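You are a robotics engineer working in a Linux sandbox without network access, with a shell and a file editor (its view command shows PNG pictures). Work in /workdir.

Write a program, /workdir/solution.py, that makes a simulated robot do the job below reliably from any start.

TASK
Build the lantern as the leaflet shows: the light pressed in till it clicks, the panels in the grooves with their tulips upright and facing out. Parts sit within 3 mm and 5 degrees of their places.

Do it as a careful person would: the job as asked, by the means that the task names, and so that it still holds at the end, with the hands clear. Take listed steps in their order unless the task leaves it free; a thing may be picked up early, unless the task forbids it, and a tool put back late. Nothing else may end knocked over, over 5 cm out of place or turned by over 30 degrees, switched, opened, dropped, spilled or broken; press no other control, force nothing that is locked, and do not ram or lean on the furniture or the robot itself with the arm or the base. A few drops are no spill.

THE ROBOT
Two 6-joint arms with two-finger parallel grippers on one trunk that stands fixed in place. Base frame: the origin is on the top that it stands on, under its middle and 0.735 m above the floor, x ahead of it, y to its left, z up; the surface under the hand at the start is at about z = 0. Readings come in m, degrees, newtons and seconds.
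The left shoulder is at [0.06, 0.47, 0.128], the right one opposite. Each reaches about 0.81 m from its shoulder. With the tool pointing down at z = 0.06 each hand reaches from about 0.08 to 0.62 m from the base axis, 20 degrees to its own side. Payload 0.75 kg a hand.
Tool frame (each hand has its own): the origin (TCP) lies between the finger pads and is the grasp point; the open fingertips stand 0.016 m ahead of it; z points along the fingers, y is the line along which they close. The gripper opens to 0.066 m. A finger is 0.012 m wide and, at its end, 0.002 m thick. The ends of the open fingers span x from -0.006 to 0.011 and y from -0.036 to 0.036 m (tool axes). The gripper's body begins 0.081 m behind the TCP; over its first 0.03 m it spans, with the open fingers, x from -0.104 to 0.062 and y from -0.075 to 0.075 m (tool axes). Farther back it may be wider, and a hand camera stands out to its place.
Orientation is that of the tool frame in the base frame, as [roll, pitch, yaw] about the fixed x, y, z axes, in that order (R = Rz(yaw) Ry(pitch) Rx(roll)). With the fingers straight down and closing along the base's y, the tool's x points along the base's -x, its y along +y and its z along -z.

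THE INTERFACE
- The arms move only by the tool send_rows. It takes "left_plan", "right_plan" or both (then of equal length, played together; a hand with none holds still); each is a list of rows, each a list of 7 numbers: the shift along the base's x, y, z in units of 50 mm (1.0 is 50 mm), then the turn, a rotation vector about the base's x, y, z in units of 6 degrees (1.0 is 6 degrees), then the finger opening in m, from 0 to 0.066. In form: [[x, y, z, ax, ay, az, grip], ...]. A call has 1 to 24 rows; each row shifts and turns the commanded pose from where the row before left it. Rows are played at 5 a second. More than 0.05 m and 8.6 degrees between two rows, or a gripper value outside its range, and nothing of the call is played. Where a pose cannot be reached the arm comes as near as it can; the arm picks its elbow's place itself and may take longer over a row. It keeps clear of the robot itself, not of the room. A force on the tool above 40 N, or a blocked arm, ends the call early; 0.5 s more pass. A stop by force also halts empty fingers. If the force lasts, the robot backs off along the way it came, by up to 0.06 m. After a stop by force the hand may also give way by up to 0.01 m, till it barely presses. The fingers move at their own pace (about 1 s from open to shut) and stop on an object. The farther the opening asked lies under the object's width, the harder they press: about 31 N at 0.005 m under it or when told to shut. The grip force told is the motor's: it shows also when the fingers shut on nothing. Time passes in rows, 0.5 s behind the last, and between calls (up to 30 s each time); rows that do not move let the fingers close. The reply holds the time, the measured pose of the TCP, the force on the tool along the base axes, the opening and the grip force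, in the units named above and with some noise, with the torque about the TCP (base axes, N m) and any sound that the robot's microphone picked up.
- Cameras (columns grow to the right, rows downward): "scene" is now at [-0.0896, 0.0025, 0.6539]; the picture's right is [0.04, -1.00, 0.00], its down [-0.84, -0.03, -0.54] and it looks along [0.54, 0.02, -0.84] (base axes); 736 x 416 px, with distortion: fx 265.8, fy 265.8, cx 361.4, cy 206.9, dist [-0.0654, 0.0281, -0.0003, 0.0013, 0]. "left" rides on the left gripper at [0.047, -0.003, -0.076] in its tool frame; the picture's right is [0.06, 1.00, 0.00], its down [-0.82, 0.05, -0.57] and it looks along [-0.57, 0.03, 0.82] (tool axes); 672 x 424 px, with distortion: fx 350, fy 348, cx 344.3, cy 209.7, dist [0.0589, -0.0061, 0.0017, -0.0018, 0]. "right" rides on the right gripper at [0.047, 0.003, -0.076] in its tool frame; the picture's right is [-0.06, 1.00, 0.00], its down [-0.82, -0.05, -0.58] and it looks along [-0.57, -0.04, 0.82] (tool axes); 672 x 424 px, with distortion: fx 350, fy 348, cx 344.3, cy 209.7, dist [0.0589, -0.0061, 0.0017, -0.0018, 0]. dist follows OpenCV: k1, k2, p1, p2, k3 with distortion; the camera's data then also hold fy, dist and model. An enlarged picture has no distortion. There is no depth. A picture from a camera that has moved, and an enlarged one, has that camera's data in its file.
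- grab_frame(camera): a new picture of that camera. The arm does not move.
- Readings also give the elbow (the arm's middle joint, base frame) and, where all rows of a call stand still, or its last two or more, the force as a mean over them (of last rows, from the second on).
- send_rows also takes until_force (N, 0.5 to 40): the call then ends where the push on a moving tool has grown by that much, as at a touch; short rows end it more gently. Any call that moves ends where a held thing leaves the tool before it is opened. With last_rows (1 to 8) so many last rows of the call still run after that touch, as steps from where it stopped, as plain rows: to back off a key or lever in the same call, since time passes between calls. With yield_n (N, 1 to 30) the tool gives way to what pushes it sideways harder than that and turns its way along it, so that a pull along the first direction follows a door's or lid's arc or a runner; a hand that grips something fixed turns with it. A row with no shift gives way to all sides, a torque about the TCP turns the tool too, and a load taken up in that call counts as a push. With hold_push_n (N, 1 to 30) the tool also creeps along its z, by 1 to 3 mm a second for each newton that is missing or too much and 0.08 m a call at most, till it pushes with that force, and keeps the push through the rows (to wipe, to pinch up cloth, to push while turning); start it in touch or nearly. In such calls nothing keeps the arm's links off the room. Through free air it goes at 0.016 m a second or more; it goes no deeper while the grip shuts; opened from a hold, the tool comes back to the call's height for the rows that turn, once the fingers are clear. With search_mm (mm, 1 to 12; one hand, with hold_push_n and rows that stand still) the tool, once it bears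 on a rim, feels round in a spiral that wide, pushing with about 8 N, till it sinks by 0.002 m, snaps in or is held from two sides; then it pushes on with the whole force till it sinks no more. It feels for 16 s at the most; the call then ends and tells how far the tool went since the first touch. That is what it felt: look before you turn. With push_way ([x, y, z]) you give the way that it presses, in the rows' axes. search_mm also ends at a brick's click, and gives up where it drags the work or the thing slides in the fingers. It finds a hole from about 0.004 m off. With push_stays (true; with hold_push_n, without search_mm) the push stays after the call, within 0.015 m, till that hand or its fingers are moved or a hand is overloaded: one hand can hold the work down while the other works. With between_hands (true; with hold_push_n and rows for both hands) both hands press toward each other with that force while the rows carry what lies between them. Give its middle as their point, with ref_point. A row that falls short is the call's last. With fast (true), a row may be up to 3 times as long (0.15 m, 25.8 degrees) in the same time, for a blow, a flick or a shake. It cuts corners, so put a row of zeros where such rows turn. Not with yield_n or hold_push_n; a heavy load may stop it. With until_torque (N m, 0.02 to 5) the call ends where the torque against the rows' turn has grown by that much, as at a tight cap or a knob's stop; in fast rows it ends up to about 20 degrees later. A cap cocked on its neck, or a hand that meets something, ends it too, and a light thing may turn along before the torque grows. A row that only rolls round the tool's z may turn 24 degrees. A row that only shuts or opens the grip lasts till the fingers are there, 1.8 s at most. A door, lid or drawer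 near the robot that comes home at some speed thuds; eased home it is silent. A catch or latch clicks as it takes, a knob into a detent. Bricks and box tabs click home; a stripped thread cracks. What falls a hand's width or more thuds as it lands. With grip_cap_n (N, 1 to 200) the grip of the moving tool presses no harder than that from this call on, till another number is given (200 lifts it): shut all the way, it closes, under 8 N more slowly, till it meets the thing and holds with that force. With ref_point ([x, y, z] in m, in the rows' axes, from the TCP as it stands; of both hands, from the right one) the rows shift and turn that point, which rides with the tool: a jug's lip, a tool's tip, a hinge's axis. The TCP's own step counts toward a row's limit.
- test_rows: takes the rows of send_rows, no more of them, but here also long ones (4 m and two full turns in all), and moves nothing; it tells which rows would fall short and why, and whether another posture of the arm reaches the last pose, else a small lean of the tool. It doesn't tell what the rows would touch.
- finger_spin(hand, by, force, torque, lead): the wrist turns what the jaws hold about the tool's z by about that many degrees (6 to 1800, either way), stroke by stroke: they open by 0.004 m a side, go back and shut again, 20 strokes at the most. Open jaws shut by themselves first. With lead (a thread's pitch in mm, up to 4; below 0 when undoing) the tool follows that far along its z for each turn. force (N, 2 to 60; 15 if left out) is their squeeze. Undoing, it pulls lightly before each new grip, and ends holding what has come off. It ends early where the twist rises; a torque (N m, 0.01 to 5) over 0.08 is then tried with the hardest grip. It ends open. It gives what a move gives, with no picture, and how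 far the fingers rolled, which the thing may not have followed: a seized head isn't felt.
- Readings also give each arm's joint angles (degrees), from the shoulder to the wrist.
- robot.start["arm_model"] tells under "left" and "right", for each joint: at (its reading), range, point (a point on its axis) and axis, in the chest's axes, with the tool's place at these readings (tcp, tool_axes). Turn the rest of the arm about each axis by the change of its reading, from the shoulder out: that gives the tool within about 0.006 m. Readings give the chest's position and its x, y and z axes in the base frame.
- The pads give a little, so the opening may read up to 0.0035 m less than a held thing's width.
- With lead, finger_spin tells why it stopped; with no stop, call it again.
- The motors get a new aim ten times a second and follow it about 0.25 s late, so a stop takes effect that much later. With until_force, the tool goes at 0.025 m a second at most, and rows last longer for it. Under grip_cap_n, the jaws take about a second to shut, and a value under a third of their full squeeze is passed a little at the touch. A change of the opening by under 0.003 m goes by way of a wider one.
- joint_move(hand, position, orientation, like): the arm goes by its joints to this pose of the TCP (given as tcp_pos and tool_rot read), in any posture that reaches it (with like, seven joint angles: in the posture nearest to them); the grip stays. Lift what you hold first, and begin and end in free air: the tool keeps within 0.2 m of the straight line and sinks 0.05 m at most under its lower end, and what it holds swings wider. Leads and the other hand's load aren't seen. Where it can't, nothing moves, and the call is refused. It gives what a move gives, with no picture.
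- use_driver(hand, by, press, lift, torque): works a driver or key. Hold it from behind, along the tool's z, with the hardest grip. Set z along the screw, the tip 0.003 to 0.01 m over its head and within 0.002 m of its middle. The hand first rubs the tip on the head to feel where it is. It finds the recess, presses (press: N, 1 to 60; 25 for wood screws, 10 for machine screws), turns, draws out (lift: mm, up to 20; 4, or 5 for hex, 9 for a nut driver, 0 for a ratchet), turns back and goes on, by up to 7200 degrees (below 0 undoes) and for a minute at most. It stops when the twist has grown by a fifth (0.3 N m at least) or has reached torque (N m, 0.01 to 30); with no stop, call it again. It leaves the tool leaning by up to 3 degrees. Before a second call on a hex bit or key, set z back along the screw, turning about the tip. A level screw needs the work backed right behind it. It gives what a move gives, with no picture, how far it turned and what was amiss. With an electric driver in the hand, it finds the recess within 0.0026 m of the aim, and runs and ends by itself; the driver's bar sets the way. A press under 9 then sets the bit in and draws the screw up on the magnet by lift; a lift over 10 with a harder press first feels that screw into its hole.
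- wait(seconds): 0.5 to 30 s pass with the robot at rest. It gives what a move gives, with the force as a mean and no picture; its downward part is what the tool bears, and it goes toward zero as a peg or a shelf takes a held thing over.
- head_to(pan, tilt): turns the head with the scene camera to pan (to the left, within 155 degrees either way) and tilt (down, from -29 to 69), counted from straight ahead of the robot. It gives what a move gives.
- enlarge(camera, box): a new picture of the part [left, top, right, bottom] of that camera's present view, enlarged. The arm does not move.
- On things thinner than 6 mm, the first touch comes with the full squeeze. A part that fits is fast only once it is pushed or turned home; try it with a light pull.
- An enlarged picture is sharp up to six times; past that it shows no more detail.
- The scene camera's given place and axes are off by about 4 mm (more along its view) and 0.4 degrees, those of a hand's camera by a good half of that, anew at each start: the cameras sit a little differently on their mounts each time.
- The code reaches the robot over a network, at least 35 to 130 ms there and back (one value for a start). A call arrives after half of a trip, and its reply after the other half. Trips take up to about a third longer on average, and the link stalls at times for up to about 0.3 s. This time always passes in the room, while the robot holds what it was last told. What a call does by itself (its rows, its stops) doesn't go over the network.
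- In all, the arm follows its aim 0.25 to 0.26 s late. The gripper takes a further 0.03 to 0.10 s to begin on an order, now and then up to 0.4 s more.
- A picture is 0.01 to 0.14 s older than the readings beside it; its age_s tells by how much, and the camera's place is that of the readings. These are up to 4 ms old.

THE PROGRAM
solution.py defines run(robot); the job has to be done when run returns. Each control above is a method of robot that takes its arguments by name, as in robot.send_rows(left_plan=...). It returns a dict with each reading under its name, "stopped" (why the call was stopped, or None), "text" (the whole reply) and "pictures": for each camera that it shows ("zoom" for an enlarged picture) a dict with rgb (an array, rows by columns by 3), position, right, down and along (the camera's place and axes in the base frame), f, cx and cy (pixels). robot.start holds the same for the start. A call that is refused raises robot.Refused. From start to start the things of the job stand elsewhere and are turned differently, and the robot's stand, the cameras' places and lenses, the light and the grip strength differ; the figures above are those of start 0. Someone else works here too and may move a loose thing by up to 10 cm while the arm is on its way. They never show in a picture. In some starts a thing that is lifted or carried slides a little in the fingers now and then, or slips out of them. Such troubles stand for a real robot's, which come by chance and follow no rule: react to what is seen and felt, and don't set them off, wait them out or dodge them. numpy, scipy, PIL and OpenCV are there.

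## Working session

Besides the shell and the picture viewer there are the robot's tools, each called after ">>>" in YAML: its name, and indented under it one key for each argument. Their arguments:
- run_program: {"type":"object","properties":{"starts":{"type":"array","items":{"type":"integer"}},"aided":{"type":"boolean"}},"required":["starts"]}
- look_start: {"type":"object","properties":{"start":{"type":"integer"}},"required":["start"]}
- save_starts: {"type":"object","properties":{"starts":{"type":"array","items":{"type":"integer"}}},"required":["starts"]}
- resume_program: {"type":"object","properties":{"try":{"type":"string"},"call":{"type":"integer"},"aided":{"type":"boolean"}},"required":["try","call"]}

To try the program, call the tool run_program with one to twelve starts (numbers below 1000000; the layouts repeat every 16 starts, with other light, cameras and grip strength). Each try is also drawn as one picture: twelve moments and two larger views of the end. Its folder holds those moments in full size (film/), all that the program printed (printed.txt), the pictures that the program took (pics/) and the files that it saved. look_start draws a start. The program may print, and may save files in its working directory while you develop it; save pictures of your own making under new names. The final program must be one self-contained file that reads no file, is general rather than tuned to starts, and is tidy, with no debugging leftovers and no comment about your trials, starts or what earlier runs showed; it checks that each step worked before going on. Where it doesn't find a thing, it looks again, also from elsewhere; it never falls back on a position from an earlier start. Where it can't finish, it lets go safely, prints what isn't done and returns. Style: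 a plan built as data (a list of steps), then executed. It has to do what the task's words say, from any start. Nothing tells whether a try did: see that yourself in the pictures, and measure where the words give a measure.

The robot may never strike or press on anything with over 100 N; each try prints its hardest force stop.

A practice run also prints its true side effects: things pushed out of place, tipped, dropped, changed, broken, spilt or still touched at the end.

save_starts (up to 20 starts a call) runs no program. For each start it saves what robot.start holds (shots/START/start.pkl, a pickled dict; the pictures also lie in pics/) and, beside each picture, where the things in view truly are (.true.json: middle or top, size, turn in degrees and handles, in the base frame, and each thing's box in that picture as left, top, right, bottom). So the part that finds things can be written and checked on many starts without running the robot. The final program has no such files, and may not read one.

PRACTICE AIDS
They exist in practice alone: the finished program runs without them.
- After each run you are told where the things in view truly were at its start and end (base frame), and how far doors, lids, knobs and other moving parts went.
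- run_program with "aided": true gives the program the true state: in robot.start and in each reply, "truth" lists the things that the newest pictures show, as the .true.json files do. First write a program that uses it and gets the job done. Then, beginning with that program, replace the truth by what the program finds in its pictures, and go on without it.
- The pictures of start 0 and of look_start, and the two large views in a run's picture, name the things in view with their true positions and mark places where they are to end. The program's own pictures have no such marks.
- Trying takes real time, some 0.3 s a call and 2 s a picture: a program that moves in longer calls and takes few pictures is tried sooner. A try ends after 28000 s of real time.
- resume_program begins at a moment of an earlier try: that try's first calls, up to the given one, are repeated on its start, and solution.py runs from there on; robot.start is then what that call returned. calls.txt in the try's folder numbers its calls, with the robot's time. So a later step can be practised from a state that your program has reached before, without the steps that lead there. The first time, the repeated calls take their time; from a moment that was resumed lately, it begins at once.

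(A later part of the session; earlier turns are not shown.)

```bash
cd /workdir && cat src/f_rig.py src/h_plan.py src/y_main.py
```

```text
# ---------------------------------------------------------------- the robot in its room
def distance(points, body):
    """How far each point lies outside the body."""
    local = apply(inverse(body.where), points)[:, None]
    beyond = np.maximum(body.shape.solids[:, 0] - local, local - body.shape.solids[:, 1])
    return (np.linalg.norm(np.maximum(beyond, 0), axis=2) + np.minimum(beyond.max(2), 0)).min(1)


def within(points, others, margin):
    """Which of the points lie within the margin of the box round the others."""
    return ((points > others.min(0) - margin) & (points < others.max(0) + margin)).all(1)


class Rig:
    """Both arms, the cameras, and the things as far as they are known."""

    def __init__(self, robot):
        self.robot, self.things, self.heard = robot, [], ""
        self.arms = [Arm(self, "left"), Arm(self, "right")]
        self.lenses = {name: View(picture) for name, picture in robot.start["pictures"].items()}
        self.head = Body("scene camera", where=self.lenses["scene"].told, doubt=doubt_of(5, 7, 0.45))
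        mast, foot = Shape(), Shape()
        mast.solid((-90, -45, 0), (60, 45, 60))
        mast.solid((-150, -30, 0), (35, 30, 500))
        foot.solid((-100, -58, 0), (100, 58, 21))
        foot.solid((-60, -35, 0), (60, 35, 170))
        self.fixtures = [Body("mast", mast, pose())] + [Body("foot", foot, pose(arm.chain.shoulder * [1, 1, 0], yaw=yaw))
                                                        for arm in self.arms for yaw in (0, 60, 120)]

    def call(self, control, **arguments):
        try:
            reply = getattr(self.robot, control)(**arguments)
        except self.robot.Refused as refusal:
            raise Trouble(f"the robot refused {control}: {refusal}") from refusal
        self.heard += "".join(line for line in reply["text"].splitlines() if line.startswith("heard"))
        for arm in self.arms:
            arm.read(reply)
            if arm.load:
                arm.load.where = arm.tool @ arm.hold
        return reply

    def other(self, arm):
        return self.arms[1 - self.arms.index(arm)]

    # pictures
    def turn_head(self, pan, tilt):
        error = inverse(self.lenses["scene"].told) @ self.head.where
        self.call("head_to", pan=pan, tilt=tilt)
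        self.call("wait", seconds=0.5)
        self.lenses["scene"] = View(self.robot.grab_frame(camera="scene")["pictures"]["scene"])
        self.head.where = self.lenses["scene"].told @ error

    def window(self, camera, place, points):
        """The part of a camera's picture that shows the points, or None if that is most of it."""
        lens = self.lenses[camera]
        pixels = np.clip(lens.pixels_of(apply(inverse(place), points)), 0, lens.size)
        half = lens.size / 2 * max(1 / 6, (np.ptp(pixels, axis=0) / lens.size).max())
        middle = np.clip((pixels.min(0) + pixels.max(0)) / 2, half, lens.size - half)
        return np.r_[middle - half, middle + half].round().astype(int).tolist() if half[0] < 0.36 * lens.size[0] else None

    def _picture(self, camera, place, points):
        box = None if points is None else self.window(camera, place, points)
        if box:
            return self.robot.enlarge(camera=camera, box=box)["pictures"]["zoom"]
        return self.robot.grab_frame(camera=camera)["pictures"][camera]

    def scene_view(self, points):
        return View(self._picture("scene", self.head.where, points), self.head,
                    blockers=[body for arm in self.arms for body in arm.bodies()])

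    def hand_view(self, arm, points=None, carrier=None):
        """A view from the arm's camera; the carrier is its hand, shared by views from one standpoint."""
        if carrier is None:
            carrier = Body(arm.side, hand_shape(arm.opening), arm.tool, arm.calibration.doubt(arm.joints))
        picture = self._picture(arm.side, carrier.where @ arm.mount, points)
        return View(picture, carrier, arm.mount, [carrier, *self.other(arm).bodies()])

    # moving without touching
    def clearances(self, arm, path, opening=None, load=None, spare=(), enough=0.03, alone=False):
        """For each posture, the least distance from the arm and its load (a shape and its hold) to all else."""
        carried = [Body("hand", hand_shape(arm.opening if opening is None else opening), pose())]
        carried += [Body("load", *load)] if load else []
        skin = np.vstack([apply(body.where, body.shape.skin) for body in carried])
        obstacles = [body for body in self.things + self.fixtures if body not in spare and body is not arm.load]
        obstacles += [] if alone else self.other(arm).bodies()
        spans = np.array([apply(body.where, body.shape.corners()) for body in obstacles])
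        thin = [apply(body.where, body.shape.skin) for body in obstacles if body.name in HANDLING]
        thin, error = np.vstack([np.zeros((0, 3)), *thin]), arm.calibration.error(path[len(path) // 2])
        for joints in path:
            told, points, _, rotations = arm.chain.links(joints)
            tool = nudged(told, error if len(path) < 8 else arm.calibration.error(joints))
            hand = np.vstack([apply(tool, skin), apply(pose(points[1], rotations[1]), Arm.ELBOW)])
            links = np.vstack([np.linspace(points[2], points[4], 14), np.linspace(points[4], apply(tool, (0, 0, -0.15)), 3)])
            cloud, radii = np.vstack([hand, links]), np.r_[np.zeros(len(hand)), np.full(len(links), 0.04)]
            least = min(enough, (cloud[:, 2] - radii).min() + 0.008)
            low, high = (cloud.T - radii).min(1) - enough, (cloud.T + radii).max(1) + enough
            for k in np.flatnonzero(((spans.max(1) > low) & (spans.min(1) < high)).all(1)):
                near = within(cloud, spans[k], enough + radii[:, None])
                least = (distance(cloud[near], obstacles[k]) - radii[near]).min(initial=least)
            local = apply(inverse(tool), thin)
            for body in carried:
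                least = distance(local[within(local, skin, enough)], body).min(initial=least)
            yield least

    def clearance(self, arm, path, *how, **named):
        return min(self.clearances(arm, path, *how, **named))

    def route(self, arm, goal):
        """Postures that lead the arm to the goal posture, or None. The way is nowhere much tighter than at its ends,
        widens from them as soon as it can, and is taken in shorter steps where it is tight."""
        load = (arm.load.shape, arm.hold) if arm.load else None
        stops = np.array([arm.joints, goal, Arm.PARKED, *arm.retreats(arm.joints), *arm.retreats(goal)])
        ends = np.array(list(self.clearances(arm, stops[:2], load=load)))
        ends = np.minimum(ends, 0.8 * ends) - 1 * MM

        def leg(a, b):
            """What the straight way between two postures costs beyond its length, and its postures."""
            path = np.linspace(a, b, int((np.abs(b - a) / Arm.STRIDE).max()) + 2)
            rooms = np.array(list(itertools.takewhile(lambda room: room >= min(*ends, *ends / 2),
                                                      self.clearances(arm, path[1:], load=load))))
            if len(rooms) < len(path) - 1:
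                return np.inf, None
            away = (np.abs(path[1:, None] - stops[:2]) / Arm.STRIDE).max(2)
            lack = np.maximum(0, np.minimum(0.025, (ends + 2.5 * MM * away).min(1)) - rooms)
            steps = [[(before + after) / 2, after] if room < 0.015 else [after]
                     for before, after, room in zip(path, path[1:], rooms)]
            return 10 * (lack / np.maximum(rooms, MM)).sum(), sum(steps, [])

        costs, legs = np.linalg.norm((stops - stops[:, None]) / Arm.STRIDE, axis=2) + 5, {}
        while True:
            before, chain = dijkstra(costs, indices=0, return_predecessors=True)[1], [1]
            while before[chain[0]] >= 0:
                chain.insert(0, before[chain[0]])
            pairs = list(zip(chain, chain[1:]))
            unknown = next((pair for pair in pairs[-1:] + pairs[:-1] if pair not in legs), None)
            if unknown is None:
                P('  route',len(legs),len(chain),round(sum(costs[p] for p in pairs)),(ends/MM).round())
                return [joints for pair in pairs for joints in legs[pair]] or None
            cost, legs[unknown] = leg(*stops[list(unknown)])
            costs[unknown] += cost

    def travel(self, arm, goal, grip=None):
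        """Takes the arm to the posture and the grip, with the fingers no wider on the way than they have to be."""
        if grip is not None and grip < arm.grip:
            arm.set_grip(grip)
        if np.abs(goal - arm.joints).max() > 1.0:
            path = self.route(arm, goal)
            if path is None:
                raise Trouble(f"the {arm.side} arm has no free way")
            arm.glide(path)
        if grip is not None and grip > arm.grip:
            arm.set_grip(grip)

    def hoisted(self, arm, joints):
        """This posture of a loaded arm, or one a little above it that leaves more room for the load to slide."""
        options = [arm.joints_for(raised(arm.tool_at(joints), rise), joints) for rise in (0.022, 0.011)]
        options = [q for q in options if q is not None and arm.chain.spare(q) > 2 and np.abs(q - joints).max() < 20]
        return max([*options, joints], key=lambda q: self.clearance(arm, [q], load=(arm.load.shape, arm.hold)))

    def park(self, arm):
        self.travel(arm, Arm.PARKED, None if arm.load else Arm.OPEN)
        if not arm.awake:
            arm.wake(0.02 * UP)


def around(point, radius, height=None):
    """The corners of a box about a point."""
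    height = radius if height is None else height
    return point + np.array(list(itertools.product((-radius, radius), (-radius, radius), (-height, height))))


def extent(body, margin=0.0):
    corners = body.shape.corners()
    return apply(body.where, corners + margin * np.sign(corners - corners.mean(0)))



# ---------------------------------------------------------------- choosing grips
class Handling:
    """How a kind of part is handled (mm): its grips, each a cost and a tool pose in the part's axes; its width in
    the fingers; their opening on the way in and out; the height of the end that goes in first (tip); and the
    leeway with which that end has to be aimed (mm, degrees)."""

    def __init__(self, grips, width, opening, tip, leeway):
        self.grips, self.width, self.opening, self.tip, self.leeway = grips, width * MM, opening * MM, UP * tip * MM, leeway

    def fills(self, opening):
        """Whether shut fingers that stand this far apart have such a part between them."""
        return max(0.8 * MM, self.width - 5 * MM) < opening < self.width + 2.5 * MM


def grip_at(point, heading, tilt, roll, depth=0.0, aside=0.0):
    """The tool pose that has the point (mm) between the middles of the pads, depth (mm) nearer the tips than the
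    TCP and aside (mm) nearer one finger."""
    return hand_pose(np.array(point) * MM, heading, tilt, roll) @ pose(np.array([-3, aside, -depth]) * MM)


ROUND, QUARTERS, ROLLS = range(0, 360, 15), (0, 90, 180, 270), (0, 180)
HANDLING = {
    "light": Handling([(tilt / 15 + abs(aside) / 3, grip_at((0, 0, 13), heading, tilt, roll, 12, aside))
                       for heading in range(0, 360, 5) for tilt in (0, 7, 12, 17, 23, 31, 42)
                       for roll in ROLLS[:1 + (tilt > 0)] for aside in (0, -3.5, 3.5)],
                      50, 66, 0, (0.7, 0.7, 2, 1, 1, 3)),
    "post": Handling([(abs(tilt - 50) / 15 + (height - 70) / 25 + (depth - 5) / 3, grip_at((0, 0, height), heading, tilt, roll, depth))
                      for heading in QUARTERS for tilt in (30, 40, 45, 50, 55, 60, 70, 80, 90)
                      for height in (70, 85, 100, 115) for roll in ROLLS for depth in (5, 12)],
                     20, 40, -TENON, (0.7, 0.7, 2, 0.8, 0.8, 1)),
    "panel": Handling([(tilt / 25 + abs(along) / 40, grip_at((0, along * np.sign(heading), PANEL_HEIGHT - 14), heading, tilt, roll, 6))
                       for heading in (90, -90) for tilt in (0, 10, 20, 30, 35, 40, 45, 50) for along in (0, 12, 22)
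                       for roll in ROLLS], 3, 22, 0, (0.7, 0.7, 2, 0.7, 0.7, 0.4)),
    "frame": Handling([(tilt / 30 + (depth - 6) / 4,
                        pose(yaw=side) @ grip_at((0, (WINDOW + 70) / 2, FRAME_THICK / 2), heading, tilt, roll, depth))
                       for side in QUARTERS for heading in (0, 180) for tilt in (0, 10, 20, 30, 40, 50)
                       for roll in ROLLS for depth in (6, 14.5)],
                      70 - WINDOW, 44, 0, (0.7, 0.7, 2, 0.6, 0.6, 0.4)),
    "lid": Handling([(tilt / 20, grip_at((0, 0, LID_THICK + 17), heading, tilt, roll, 8))
                     for heading in ROUND for tilt, roll in ((0, 0), (15, 0), (15, 180), (30, 0), (45, 0))],
                    21, 42, -LID_PLUG, (0.7, 0.7, 2, 1, 1, 0.6)),
}
OVER = 0.022  # how far a part is held over the mouth of its seat
BACK = 0.04  # how far the open hand comes in, and leaves, along its fingers


class Seat:
    """A place for a part: the poses, in the axes of a base, that all make it, and how deep the part sinks into it."""

    def __init__(self, base, places, depth):
        self.base, self.places, self.depth = base, places, depth


class Move:
    """One way to take a part from its origin to a seat: the arm, its grip, and the postures at both ends."""

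    def __init__(self, cost, part, origin, seat, arm, grip):
        self.cost, self.part, self.origin, self.seat = cost, part, origin, seat
        self.arm, self.grip, self.start, self.end = arm, grip, None, None

    def __lt__(self, other):
        return self.cost < other.cost


def backed(tool, far=BACK):
    return tool @ pose((0, 0, -far))


def lift_from(depth):
    return max(0.028, depth + 0.016)


def cramp(room):
    """The cost of having only this much room."""
    return (0.012 / room - 1) * 1.2 if room > 1.5 * MM else np.inf


class Planner(Watcher):
    """Finds grips with which an arm can take a part and put it down without touching anything else."""

    def __init__(self, robot):
        super().__init__(robot)
        self.tried = []  # the moves that have been begun

    @staticmethod
    def posture(arm, tool, rise, margin=4):
        """The posture for a tool pose and its strain, if the arm can also hold that pose raised by `rise`."""
        ends = [arm.joints_for(where, np.array([0, 0, 90, 0, 60, 0])) if arm.chain.postures(where, 0) else None
                for where in (tool, raised(tool, rise))]
        if any(joints is None or arm.chain.spare(joints) < margin or joints[4] < 8 + margin for joints in ends):
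            return None, np.inf
        return ends[0], max(8 / max(arm.chain.spare(q), 1) + (18 / q[4]) ** 2 + (q[3] / 90) ** 2 + (q[5] / 150) ** 2
                            for q in ends)

    def room(self, arm, part, joints, rise):
        """The clearance of a hand that comes in open to the posture, and of the shut hand above it."""
        handling, tool = HANDLING[part.name], arm.tool_at(joints)
        inward, upward = arm.line(joints, backed(tool)), arm.line(joints, raised(tool, rise))
        if inward is None or upward is None:
            return -1.0
        return min(self.clearance(arm, [joints, *inward], handling.opening, spare=[part], enough=0.012, alone=True),
                   self.clearance(arm, upward, handling.width, spare=[part], enough=0.012, alone=True))

    def sunk(self, part):
        """How far the part has to rise to be free of all that it stands in."""
        skin = apply(part.where, part.shape.skin)
        others = [body for body in self.things if body is not part and distance(skin, body).min() < 0.03]
        return next((rise for rise in np.arange(0, 0.15, 0.002)
                     if all(distance(skin + UP * (rise + 0.006), body).min() > 0.005 for body in others)), 0.15)

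    def costs(self, move):
        """Works out a move, yielding what each finding adds to its cost; the quick ones come first."""
        arm, part, seat = move.arm, move.part, move.seat
        lift, lower = lift_from(move.origin.depth), seat.depth + OVER
        move.start, strain = self.posture(arm, part.where @ move.grip, lift)
        yield 0.5 * strain
        yield sum(old.part is part and old.arm is arm and np.abs(old.start - move.start).max() < 8 for old in self.tried)
        ends = sorted((self.posture(arm, seat.base.where @ place @ move.grip, lower) for place in seat.places),
                      key=lambda end: end[1])
        yield ends[0][1]
        skin = hand_shape(HANDLING[part.name].opening).skin
        yield 0 if distance(apply(part.where @ move.grip, skin[skin[:, 2] < -0.06]), part).min() > 0.008 else np.inf
        yield cramp(self.room(arm, part, move.start, lift))
        cost, move.end = min(((strain + cramp(self.room(arm, part, end, lower)), end) for end, strain in ends[:3]
                              if end is not None), key=lambda option: option[0])
        yield cost - ends[0][1]
        yield 0 if arm.permits(move.start) else np.inf

    def best_move(self, parts, seat):
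        """The cheapest move of any of the parts from where it is to the seat, or None."""
        moves = []
        for part in parts:
            origin = Seat(Body("table", where=pose()), [part.where @ pose(yaw=yaw) for yaw in LOOKALIKES.get(part.name, [0])],
                          self.sunk(part))
            moves += [Move(cost, part, origin, seat, arm, grip) for arm in self.arms for cost, grip in HANDLING[part.name].grips]
        findings = {move: self.costs(move) for move in moves}
        heapq.heapify(moves)
        while moves and moves[0].cost < np.inf:
            move = heapq.heappop(moves)
            more = next(findings[move], None)
            if more is None:
                return move
            move.cost += more
            heapq.heappush(moves, move)
        return None

# ---------------------------------------------------------------- the job
def plan():
    """The leaflet's steps, each a title, an action and its arguments. Posts and panels begin with the place that is
    farthest from their rack. Where one grip won't do, a post is first stood in its hole any way round, and the left
    panel changes hands in the far grooves."""
    posts = {"far right": 90, "near right": 0, "far left": 180, "near left": 270}
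    panels = {"left": 270, "far": 180, "near": 0, "right": 90}
    hole = functools.partial(Spot, (-CORNER, -CORNER, 0), TENON)
    grooves = functools.partial(Spot, (-CORNER, 0, 0), POST)
    return [("find the parts", Builder.survey),
            ("lay the light in its recess", Builder.fit, "light", Spot((0, 0, -CATCH_DEPTH), CATCH_DEPTH, turns=ROUND[::3])),
            ("press the light in", Builder.press, "light", Spot((0, 0, -RECESS_DEPTH), RECESS_DEPTH)),
            *[(f"stand the {where} post", Builder.fit, "post", hole(side), hole(side, QUARTERS))
              for where, side in posts.items()],
            *[(f"slide in the {where} panel", Builder.fit, "panel", grooves(side), where == "left" and grooves(panels["far"]))
              for where, side in panels.items()],
            ("set the frame on the pegs", Builder.fit, "frame", Spot((0, 0, POST), PEG, turns=QUARTERS)),
            ("put the lid on", Builder.fit, "lid", Spot((0, 0, POST + FRAME_THICK), LID_PLUG, turns=QUARTERS)),
            ("check the lantern", Builder.inspect)]


def carry_out(builder, title, action, *arguments):
    """Does one step, trying again after a mishap; tells whether it is done."""
    for attempt in range(6):
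        try:
            if attempt:
                builder.recover()
            action(builder, *arguments)
            return True
        except Trouble as trouble:
            print(f"{title}: {trouble}")
            P('TROUBLE',builder.robot.n,title,trouble)
    return False


def run(robot):
    builder, steps = Builder(robot), plan()
    while steps and carry_out(builder, *steps[0]):
        steps.pop(0)
    if steps:
        builder.give_up()
        print("Not done:", "; ".join(step[0] for step in steps))
    else:
        print("The lantern is built.")
```

```bash
cd /workdir && cat src/g_eyes.py
```

```text
# ---------------------------------------------------------------- knowing where things are
class Kind:
    """One way in which a thing lies about: the height (mm) of its origin, or of its middle if it has toppled, its
    yaws, and their doubt; the score from which it counts as found; and its telling patch of colour."""

    def __init__(self, shape, level, yaws, doubt, least, patch=None, toppled=False):
        rest = pose(rotation=turn([0, 90, 0])) @ pose(-shape.corners().mean(0)) if toppled else pose()
        self.shape, self.level, self.stances = shape, level * MM, [pose(yaw=yaw) @ rest for yaw in yaws]
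        self.doubt, self.least, self.patch = doubt, least, patch

    def suits(self, view, body):
        """Whether the body has its telling colour, as far as the view shows it."""
        if self.patch is None:
            return True
        rise, radius, colour, least = self.patch
        points = apply(body.where, [(x, y, rise) for x, y in square(0.55 * radius) + square(0.3 * radius)])
        return not view.shows(points).all() or np.median(colour(tone(view.colours(view.project(points))))) > least


SEEN = 0.55  # the score from which a fitted shape counts as seen
BASES = ("plinth", "post board", "panel board")
LOOKALIKES = {"post": (0, 90, 180, 270), "panel": (0, 180)}  # the turns that only a part's faces tell apart
KINDS = {
    "leaflet": Kind(leaflet_shape(), 0, range(-12, 13, 3), doubt_of(8, 3, 0.3, 2), 0.35),
    "plinth": Kind(plinth_shape(), PLINTH_TOP, range(-45, 45, 5), doubt_of(5, 5, 0.3, 3), 0.7),
    "post board": Kind(post_board_shape(True), 0, range(-21, 22, 3), doubt_of(6, 5, 0.3, 2), 0.55),
    "panel board": Kind(panel_board_shape(True), 0, range(-21, 22, 3), doubt_of(6, 5, 0.3, 2), 0.55),
    "frame": Kind(frame_shape(), RAIL_TOP, range(-45, 45, 5), doubt_of(5, 5, 2, 3), 0.7),
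    "light": Kind(light_shape(), 5, [0], doubt_of(4, 4, 8, 0), 0.6, (19 * MM, 25 * MM, paleness, 2.0)),
    "lid": Kind(lid_shape(), 14, range(-45, 45, 10), doubt_of(4, 4, 5, 5), 0.65, (24 * MM, 10.5 * MM, brassiness, 0.6)),
    "post": Kind(post_shape(), 24, range(-45, 45, 15), doubt_of(6, 9, 2, 6), 0.68),
    "panel": Kind(panel_shape(), 15, range(-15, 16, 5), doubt_of(5, 8, 5, 3), 0.68),
}
TOPPLED = {
    "post": Kind(post_shape(), 18, range(0, 360, 6), doubt_of(5, 7, 5, 3), 0.68, toppled=True),
    "panel": Kind(panel_shape(), 14, range(0, 180, 6), doubt_of(5, 8, 5, 3), 0.68, toppled=True),
}


class Watcher(Rig):
    """Finds the things in the pictures, and keeps their poses and the arms' calibration up to date."""

    def __init__(self, robot):
        super().__init__(robot)
        self.views = self.match = None  # of the last observation
        self.surveyed, self.missing, self.first_views = False, [], []
        self.fitted = {}  # for each part in the lantern, its place in the plinth's axes

    def thing(self, name):
        return next((body for body in self.things if body.name == name), None)

    def landmarks(self):
        loads = [arm.load for arm in self.arms]
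        return [body for body in self.things if body not in loads and body.name != "leaflet"
                and np.trace(body.doubt[:3, :3]) < 9]

    def seat_hand_cameras(self):
        """Finds how each hand camera sits on its gripper, from the fingertips in its picture."""
        for arm in self.arms:
            camera = Body("camera", where=arm.told_mount, doubt=doubt_of(2.2, tilt=0.25))
            views = [View(picture, camera) for picture in (self.robot.start["pictures"][arm.side],
                                                           self._picture(arm.side, None, None))]
            fingers = Body("fingers", fingertip_shape(Arm.OPEN), np.eye(4))
            search(camera, views, [fingers])
            if Fit(views, [fingers], priors={camera: arm.told_mount}).score(camera) > 0.6:
                arm.mount = camera.where

    def overlaps(self, body):
        """Whether much of the body would lie within other things, or in the very place of its like."""
        skin = apply(body.where, body.shape.skin)
        inside = [distance(skin, other) < (5 if other.name == body.name else -1) * MM
                  for other in self.things if other is not body]
        return bool(inside) and np.any(inside, axis=0).mean() > 0.3

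    def seek(self, name, views, allowed=None, kind=None):
        """The bodies of this name that the views may show, the likeliest first."""
        kind, scenery, found = kind or KINDS[name], self.things, []
        for view in views:
            if kind.patch:
                rise, radius, colour, _ = kind.patch
                guesses = [(strength, [shifted(stance, spot - UP * rise) for stance in kind.stances])
                           for spot, strength in spots(view, kind.level + rise, radius, colour, scenery, 3)]
            else:
                reach = 20 if name in LOOKALIKES and kind is KINDS[name] else 60
                guesses = [(0.0, [where])
                           for where in candidates(view, kind.shape, kind.level, kind.stances, scenery, allowed, reach)]
            for strength, poses in guesses:
                bodies = [Body(name, copy.copy(kind.shape), where, kind.doubt) for where in poses]
                body = max(bodies, key=lambda one: search(one, views, [one], scenery, 2500 // len(poses) + 300))
                fit = Fit([still(one) for one in views], [body], scenery)
                score = fit.score(body) * min(1.0, fit.count(body) / 30)
                if score > kind.least and not self.overlaps(body):
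                    found.append((score + strength, body))
        return [body for _, body in sorted(found, key=lambda item: -item[0])]

    def find_walls(self, view):
        """Takes the table's right and far edges for walls."""
        for yaw, along in ((-90, np.linspace(0.15, 0.6, 24)), (0, np.r_[-0.56:-0.44:12j, 0.3:0.5:12j])):
            out = np.arange(0.54, 0.9, 2 * MM)
            grid = apply(pose(yaw=yaw), np.stack(np.meshgrid(out, along, [0.0]), -1)[:, :, 0])
            wood = tone(view.colours(view.project(grid)))[..., 1:].sum(2)
            wall = Shape()
            wall.solid((out[4 + np.median(wood[:, :-8] - wood[:, 8:], axis=0).argmax()] / MM, -2000, -100), (2000, 2000, 2000))
            self.fixtures.append(Body("wall", wall, pose(yaw=yaw)))

    def overview(self):
        return [self.scene_view(around(np.array([0.35, y, 0.03]), 0.26, 0.03)) for y in (0.17, -0.35)]

    def fix(self, arm, without=None):
        """A view from the arm's camera, placed by the landmarks in it (but for those that are left out)."""
        view = self.hand_view(arm)
        hand, marks = view.carrier, [mark for mark in self.landmarks() if mark not in (without or ())]
        best = (-1.0, None, None)
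        for count in (0, 4000, 16000)[int(np.trace(hand.doubt[3:, 3:]) > 0.5):]:
            hand.where = arm.tool
            if count:
                search(hand, [view], marks, self.things, count)
            fit = Fit([view], [Body(mark.name, mark.shape, mark.where) for mark in marks], self.things, {hand: arm.tool})
            best = max(best, (fit.score(hand), hand.where, fit), key=lambda item: item[0])
            if best[0] > 0.68 or fit.count(hand) < 30:
                break
        hand.where = best[1] if best[0] > SEEN and best[2].count(hand) >= 30 else arm.tool
        if without is None:
            self.learn(arm, hand, best[2])
        return view

    @staticmethod
    def learn(arm, hand, fit):
        """Adds to the arm's calibration what the pictures of a fit, apart from the prior, tell about its hand."""
        if fit.score(hand) > SEEN and fit.count(hand) > 50:
            known = np.linalg.inv(fit.doubt(hand))
            noise = np.linalg.inv(known - np.linalg.inv(hand.doubt) + 1e-3 * np.eye(6))
            seen = nudged(arm.tool, noise @ known @ gap(arm.tool, hand.where))
            arm.calibration.add(arm.joints, gap(arm.chain.forward(arm.joints), seen), 3 * noise)
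            hand.doubt, arm.standpoint = 4 * fit.doubt(hand) + doubt_of(0.4, tilt=0.15), (arm.joints, hand)

    def standpoints(self, arm, point, ranges=(0.24, 0.28, 0.33), headings=(0, -20, 20, -40, 40), tilts=(15, 0, 30, -15, 45)):
        """Clear postures from which the arm's camera sees the point; headings count from the arm's own bearing."""
        away = point - arm.chain.shoulder
        bearing = np.degrees(np.arctan2(away[1], away[0]))
        load = (arm.load.shape, arm.hold) if arm.load else None
        for heading, tilt, far in itertools.product(headings, tilts, ranges):
            tool = hand_pose((0, 0, 0), bearing + heading, tilt)
            tool[:3, 3] = point - apply(tool, arm.mount[:3, 3] + far * unit([-0.39, 0, 0.92]))
            joints = arm.joints_for(tool, np.array([0, 0, 90, 0, 60, 0]))
            if joints is not None and arm.chain.spare(joints) > 4 and self.clearance(arm, [joints], load=load) > 0.028:
                yield joints

    def level_scene_camera(self, views):
        """Sets the scene camera right by the things that lie flat on the table, and from then on trusts it."""
        flat = [self.thing(name) for name in BASES]
        priors = {body: pose([*body.where[:2, 3], KINDS[body.name].level], yaw=yaw_of(body.where)) for body in flat}
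        for body in flat:
            body.doubt = doubt_of(10, 0.15, 0.05, 3)
        Fit(views, flat, self.things, priors, sigmas=(4.0, 3.0, 1.8, 1.2, 0.9, 0.9))
        self.head.doubt = doubt_of(0)
        for body in flat:
            body.doubt = doubt_of(0.4, 0.15, 0.05, 0.15)

    def play_of(self, body, size):
        """The doubt that comes of the body having moved by about this size (mm, degrees), in the ways that it can."""
        if body.name in BASES:
            return doubt_of(size, 0, 0, 0.5 * size)
        for arm in self.arms:
            if arm.load is body:
                across, closing, along = arm.tool[:3, :3].T
                lever = (body.where[:3, 3] - arm.tool[:3, 3]) / MM
                slides = size * np.array([[*across, 0, 0, 0], [*along, 0, 0, 0], [*np.cross(closing, lever) * np.radians(1), *closing]])
                return slides.T @ slides + doubt_of(min(size, 2.0), tilt=min(0.6 * size, 1.5))
        return doubt_of(size, tilt=0.7 * size, yaw=0 if body.name == "light" else None)

    def settle(self, body, views):
        """Puts the body where the views show it, looking ever farther from where it should be till it matches;
        a held part may also have slid down. Returns the guess that led there."""
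        prior, doubt, best = body.where, body.doubt, (-1.0, None, None, None)
        rounds = [[(0, 0)]] if body in self.fitted else [[(0, 0)], [(0, 2.5)], [(0, 6)]]
        if any(arm.load is body for arm in self.arms):
            rounds[1] += [(drop, 2.0) for drop in (5, 9, 13, 17, 22, 27, 32)]
        for guesses in rounds:
            for drop, wider in guesses:
                body.where = guess = raised(prior, -drop * MM)
                body.doubt = doubt + self.play_of(body, wider)
                if np.trace(body.doubt) > 2:
                    search(body, views, [body], self.things)
                fit = Fit(views, [body], self.things, {body: guess})
                best = max(best, (fit.score(body) - 0.02 * wider, guess, body.where, body.doubt), key=lambda item: item[0])
            if best[0] > 0.74 or fit.count(body) < 25:
                break
        _, guess, body.where, body.doubt = best
        return guess

    def observe(self, targets, arms=(), focus=None, views=()):
        """Fits the targets to new pictures from the scene camera and the given arms; returns each one's score."""
        focus = np.vstack([extent(body, 0.015) for body in targets]) if focus is None else focus
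        views = [*views, self.scene_view(focus)]
        before, priors, hands = {body: (body.where, body.doubt) for body in targets}, {}, {}
        for arm in arms:
            if arm.standpoint and np.abs(arm.standpoint[0] - arm.joints).max() < 0.06:
                views.append(self.hand_view(arm, focus, arm.standpoint[1]))
                continue
            views.append(self.fix(arm, targets))
            hands[arm] = views[-1].carrier
            priors[hands[arm]] = arm.tool
            if self.window(arm.side, views[-1].place, focus):
                views.append(self.hand_view(arm, focus, hands[arm]))
        for body in targets:
            priors[body] = self.settle(body, [still(view) for view in views])
        marks = [mark if mark.name == "plinth" else Body(mark.name, mark.shape, mark.where, mark.doubt)
                 for mark in self.landmarks() if mark not in targets]
        self.views, self.match = views, Fit(views, [*targets, *marks], self.things, priors)
        scores = [self.match.score(body) * min(1.0, self.match.count(body) / 40) for body in targets]
        for body, score in zip(targets, scores):
            if score > SEEN:
                body.doubt = 4 * self.match.doubt(body) + doubt_of(0.3, tilt=0.15)
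                if body.name in LOOKALIKES:
                    orient(body, views, self.things)
            else:
                body.where, body.doubt = before[body]
        for arm, hand in hands.items():
            self.learn(arm, hand, self.match)
        for arm in self.arms:
            if arm.load in targets:
                arm.hold = inverse(arm.tool) @ arm.load.where
        return scores

    def look_from(self, arm, point, **choices):
        """Takes the arm to where its camera sees the point; tells whether there is such a place."""
        for joints in itertools.islice(self.standpoints(arm, point, **choices), 3):
            if self.route(arm, joints):
                self.travel(arm, joints)
                return True
        return False

    def survey(self):
        """Finds what stands on the table, and learns how the arms' readings err."""
        if self.surveyed:
            return
        self.things = []
        for arm in self.arms:
            arm.wake([-0.015, 0.05 * np.sign(arm.chain.shoulder[1]), max(0.01, 0.27 - arm.tool[2, 3])])
            self.park(arm)
        self.turn_head(0, 55)
        self.seat_hand_cameras()
        self.find_walls(self.lenses["scene"])
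        left, right = self.overview()
        for name, views in (("leaflet", [self.lenses["scene"]]), ("plinth", [left, right]),
                            ("post board", [left]), ("panel board", [right])):
            found = self.seek(name, views) or self.seek(name, [self.scene_view(None), *self.overview()])
            if not found:
                raise Trouble(f"the {name} is nowhere to be seen")
            self.things.append(found[0])
        plinth, post_board, panel_board = self.things[1:]
        close = [self.scene_view(extent(body, 0.01)) for body in self.things[1:]]
        self.level_scene_camera(close)
        self.first_views = self.overview()
        loose = {name: next(self.adopt(name, views), None)
                 for name, views in (("frame", close[1:2]), ("lid", self.first_views), ("light", self.first_views))}
        for arm, board in zip(self.arms, (post_board, panel_board)):
            outward, views = np.sign(arm.chain.shoulder[1]), []
            for share, ranges, headings in ((0.5, (0.33, 0.3, 0.27), (30 * outward, 0)), (1.0, (0.26, 0.22, 0.3), (0, 20, -20)),
                                            (0.0, (0.33, 0.3, 0.36), (0, -20 * outward, 20 * outward))):
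                point = (1 - share) * board.where[:3, 3] + share * plinth.where[:3, 3]
                if self.look_from(arm, point + (share == 0) * np.array([-0.04, 0, 0.05]), ranges=ranges, headings=headings):
                    views.append(self.fix(arm))
            self.park(arm)
            self.single_out(board, views)
        self.surveyed = True
        for name, body in loose.items():
            if body is None:
                self.missing.append(Body(name, where=(post_board if name == "frame" else panel_board).where))
            elif name != "frame" and not self.confirm(body):
                self.missing.append(body)
        self.find_missing()

    def track(self, base):
        """Follows a base that may have been shifted a little, with all that stands on it; False if it is gone."""
        before, doubt, riders = base.where, base.doubt, self.riders(base)
        found = self.observe([base])[0] > SEEN or self.match.count(base) < 40
        base.doubt = doubt
        if norm(gap(before, base.where)) < 1.2:
            base.where = before
        for rider in riders:
            rider.where = base.where @ inverse(before) @ rider.where
        return found

    def riders(self, base):
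        """The things that stand on the base."""
        low, high = base.shape.corners()[[0, -1], :2]
        spots = {body: apply(inverse(base.where), body.where[:3, 3])[:2] for body in self.things
                 if body.name in HANDLING and all(body is not arm.load for arm in self.arms)}
        return [body for body, spot in spots.items() if (spot > low).all() and (spot < high).all()]

    def relocate(self, base):
        """Finds a base that has been moved far, and takes along what stood on it."""
        before, riders, things = base.where, self.riders(base), self.things
        self.things = [body for body in things if body is not base and body not in riders]
        view = self.scene_view(around(before[:3, 3], 0.25, 0.05))
        kind = copy.copy(KINDS[base.name])
        kind.shape, kind.least = base.shape, 0.4
        found = self.seek(base.name, [view], close_to(before[:3, 3], 0.16), kind)
        self.things = things
        if not found:
            raise Trouble(f"the {base.name} is nowhere to be seen")
        where = found[0].where
        base.where = pose([*where[:2, 3], before[2, 3]], yaw=yaw_of(before) + wrap(yaw_of(where) - yaw_of(before), 90))
        for rider in riders:
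            rider.where = base.where @ inverse(before) @ rider.where
        if not self.track(base):
            raise Trouble(f"the {base.name} is not clearly seen")

    def find_missing(self):
        while self.missing:
            if not self.find(self.missing[0].name, self.missing[0].where[:3, 3] * [1, 1, 0]):
                raise Trouble(f"the {self.missing[0].name} is nowhere to be seen")
            self.missing.pop(0)

    def review(self, parts):
        """Checks that the bases and these parts are still where they were, and finds again those that are not."""
        for base in map(self.thing, BASES):
            if not self.track(base):
                self.relocate(base)
        for part in parts:
            before, doubt = part.where, part.doubt
            if self.observe([part])[0] > SEEN + 0.1 and norm(gap(before, part.where)) < 2:
                part.where, part.doubt = before, doubt
            elif not self.confirm(part):
                self.missing.append(part)
        self.find_missing()

    def look_at(self, point):
        """Takes the nearer hand that can see the point from above to where it does; returns its arm, or None."""
        for arm in sorted(self.arms, key=lambda one: norm(one.chain.shoulder - point)):
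            self.park(self.other(arm))
            if not arm.load and self.look_from(arm, point, ranges=(0.22, 0.26, 0.31), tilts=(20, 5, 35, -15, 50)):
                return arm
        return None

    def confirm(self, body, least=SEEN):
        """Looks at a loose thing from close by, and forgets it if it is not there; tells whether it is."""
        arm = self.look_at(apply(body.where, body.shape.corners().mean(0)))
        body.doubt = body.doubt + self.play_of(body, 1.5)
        if self.observe([body], [arm] if arm else [])[0] < least or self.overlaps(body):
            self.things.remove(body)
        return body in self.things

    def adopt(self, name, views, arms=(), allowed=None, kind=None):
        """Seeks one more loose thing in the views; takes in, and yields, each find that enlarged views bear out."""
        kind = kind or KINDS[name]
        for body in self.seek(name, views, allowed, kind)[:3]:
            self.things.append(body)
            if self.observe([body], arms)[0] > kind.least and all(kind.suits(view, body) for view in views):
                yield body
            else:
                self.things.remove(body)

    def find(self, name, near):
        """Looks for a loose thing with the scene camera, then with the hands; tells whether it is found. A post or
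        panel, which any straight edges resemble, is sought only where the scene has changed."""
        for arm in self.arms:
            self.park(arm)
        views, allowed = self.overview(), close_to(near, 0.35)
        if name in TOPPLED:
            parts = [body for body in self.things if body.name in HANDLING]
            views = [view.since(earlier, parts) for view, earlier in zip(views, self.first_views)]
            return any(self.confirm(body, kind.least) for kind in (KINDS[name], TOPPLED[name])
                       for body in self.adopt(name, views, (), allowed, kind))
        return any(self.confirm(body) for looks, arms in self.comb(views, near) for body in self.adopt(name, looks, arms, allowed))

    def comb(self, views, near):
        """Yields these views, then views from the hands of the likeliest places not yet seen, each with its arms."""
        yield views, []
        grid = np.array(list(itertools.product(np.arange(0.08, 0.75, 0.025), np.arange(-0.7, 0.7, 0.025), [0.03])))
        hope = np.all([distance(grid, other) > 0 for other in self.things + self.fixtures], axis=0)
        hope = hope * np.exp(-np.linalg.norm(grid - near, axis=1) / 0.2)
        close = np.exp(-0.5 * (np.linalg.norm(grid - grid[:, None], axis=2) / 0.05) ** 2)
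        for _ in range(14):
            hope *= np.where(np.any([view.shows(grid, self.things, 25) for view in views], axis=0), 0.15, 1)
            best = (close @ hope * (hope > 0)).argmax()
            hope *= 1 - 0.7 * close[best]
            arm = self.look_at(grid[best])
            if arm:
                views = [self.fix(arm)]
                yield views, [arm]

    def single_out(self, board, views):
        """Makes each post or panel in a board's rack a thing of its own."""
        if board.name == "post board":
            board.shape = post_board_shape()
            parts = [Body("post", post_shape(), board.where @ pose(np.array([x, y, RACK_TOP]) * MM),
                          doubt_of(1, 0.3, 0.3, 1.5)) for x, y in RACK_POSTS]
        else:
            board.shape = panel_board_shape()
            parts = [Body("panel", panel_shape(), board.where @ pose(np.array([x, y, BOARD_TOP]) * MM, turn([0, 3, 0])),
                          np.diag([0.7, 1.0, 0.3, 0.2, 1.0, 0.4]) ** 2) for x, y in RACK_PANELS]
        self.things += parts
        for _ in range(2):
            self.observe(parts, views=views)


def face_tones(body, points, normal, views, scenery):
    """For each view that faces these points of a body (mm; rows of points), the tones of the rows that it shows."""
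    world = apply(body.where, points * MM)
    for view in views:
        sight = unit(view.place[:3, 3] - world.mean((0, 1)))
        facing = sight @ body.where[:3, :3] @ normal
        shown = view.shows(world.reshape(-1, 3) + 2 * MM * sight, scenery).reshape(world.shape[:2]).all(1)
        if facing > 0.07 and shown.sum() > 3:
            yield facing * shown.mean(), tone(view.colours(view.project(world[shown])))


def by_grooves(post, views, scenery):
    """For each quarter turn of the post, how well its grooves then lie where the pictures show dark lines."""
    strip = np.array([[(10, y, z) for y in (-6, -1.2, 0, 1.2, 6)] for z in np.linspace(12, POST - 8, 16)])
    evidence = np.zeros(4)
    for k in range(4):
        quarter = turn([0, 0, 90 * k])
        for weight, tones in face_tones(post, strip @ quarter.T, quarter[:, 0], views, scenery):
            dip = np.median(tones[:, [0, 4], 0].min(1) - tones[:, 1:4, 0].min(1))
            evidence[k] += weight * np.clip(dip / 0.1 - 1, -1, 1)
    return evidence + np.roll(evidence, -1)


def by_tulip(panel, views, scenery):
    """For each half turn of the panel, how well its front then lies where the pictures show its red face."""
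    patch = np.array([[(-1.5, y, z)] for y in (-40, -30, 30, 40) for z in np.linspace(70, PANEL_HEIGHT - 6, 6)])
    evidence = 0.0
    for side in (1, -1):
        for weight, tones in face_tones(panel, patch * [side, 1, 1], [-side, 0, 0], views, scenery):
            evidence += side * weight * np.clip(np.median(tones[..., 1]) / 0.13 - 1, -1, 1)
    return np.array([evidence, -evidence])


def orient(part, views, scenery):
    """Adds up what the views tell of which way round a post or panel is, and turns its pose accordingly."""
    part.evidence = part.evidence + (by_grooves if part.name == "post" else by_tulip)(part, views, scenery)
    best = part.evidence.argmax()
    part.where, part.evidence = part.where @ pose(yaw=LOOKALIKES[part.name][best]), np.roll(part.evidence, -best)


def close_to(point, radius):
    """A test of whether a spot lies, give or take some slack, within the radius of the point."""
    return lambda spot, slack: norm(spot[:2] - point[:2]) < radius + slack


def still(view):
    """The same view with its camera held in place."""
    held = copy.copy(view)
    held.carrier = Body(view.carrier.name, where=view.carrier.where)
    return held
```

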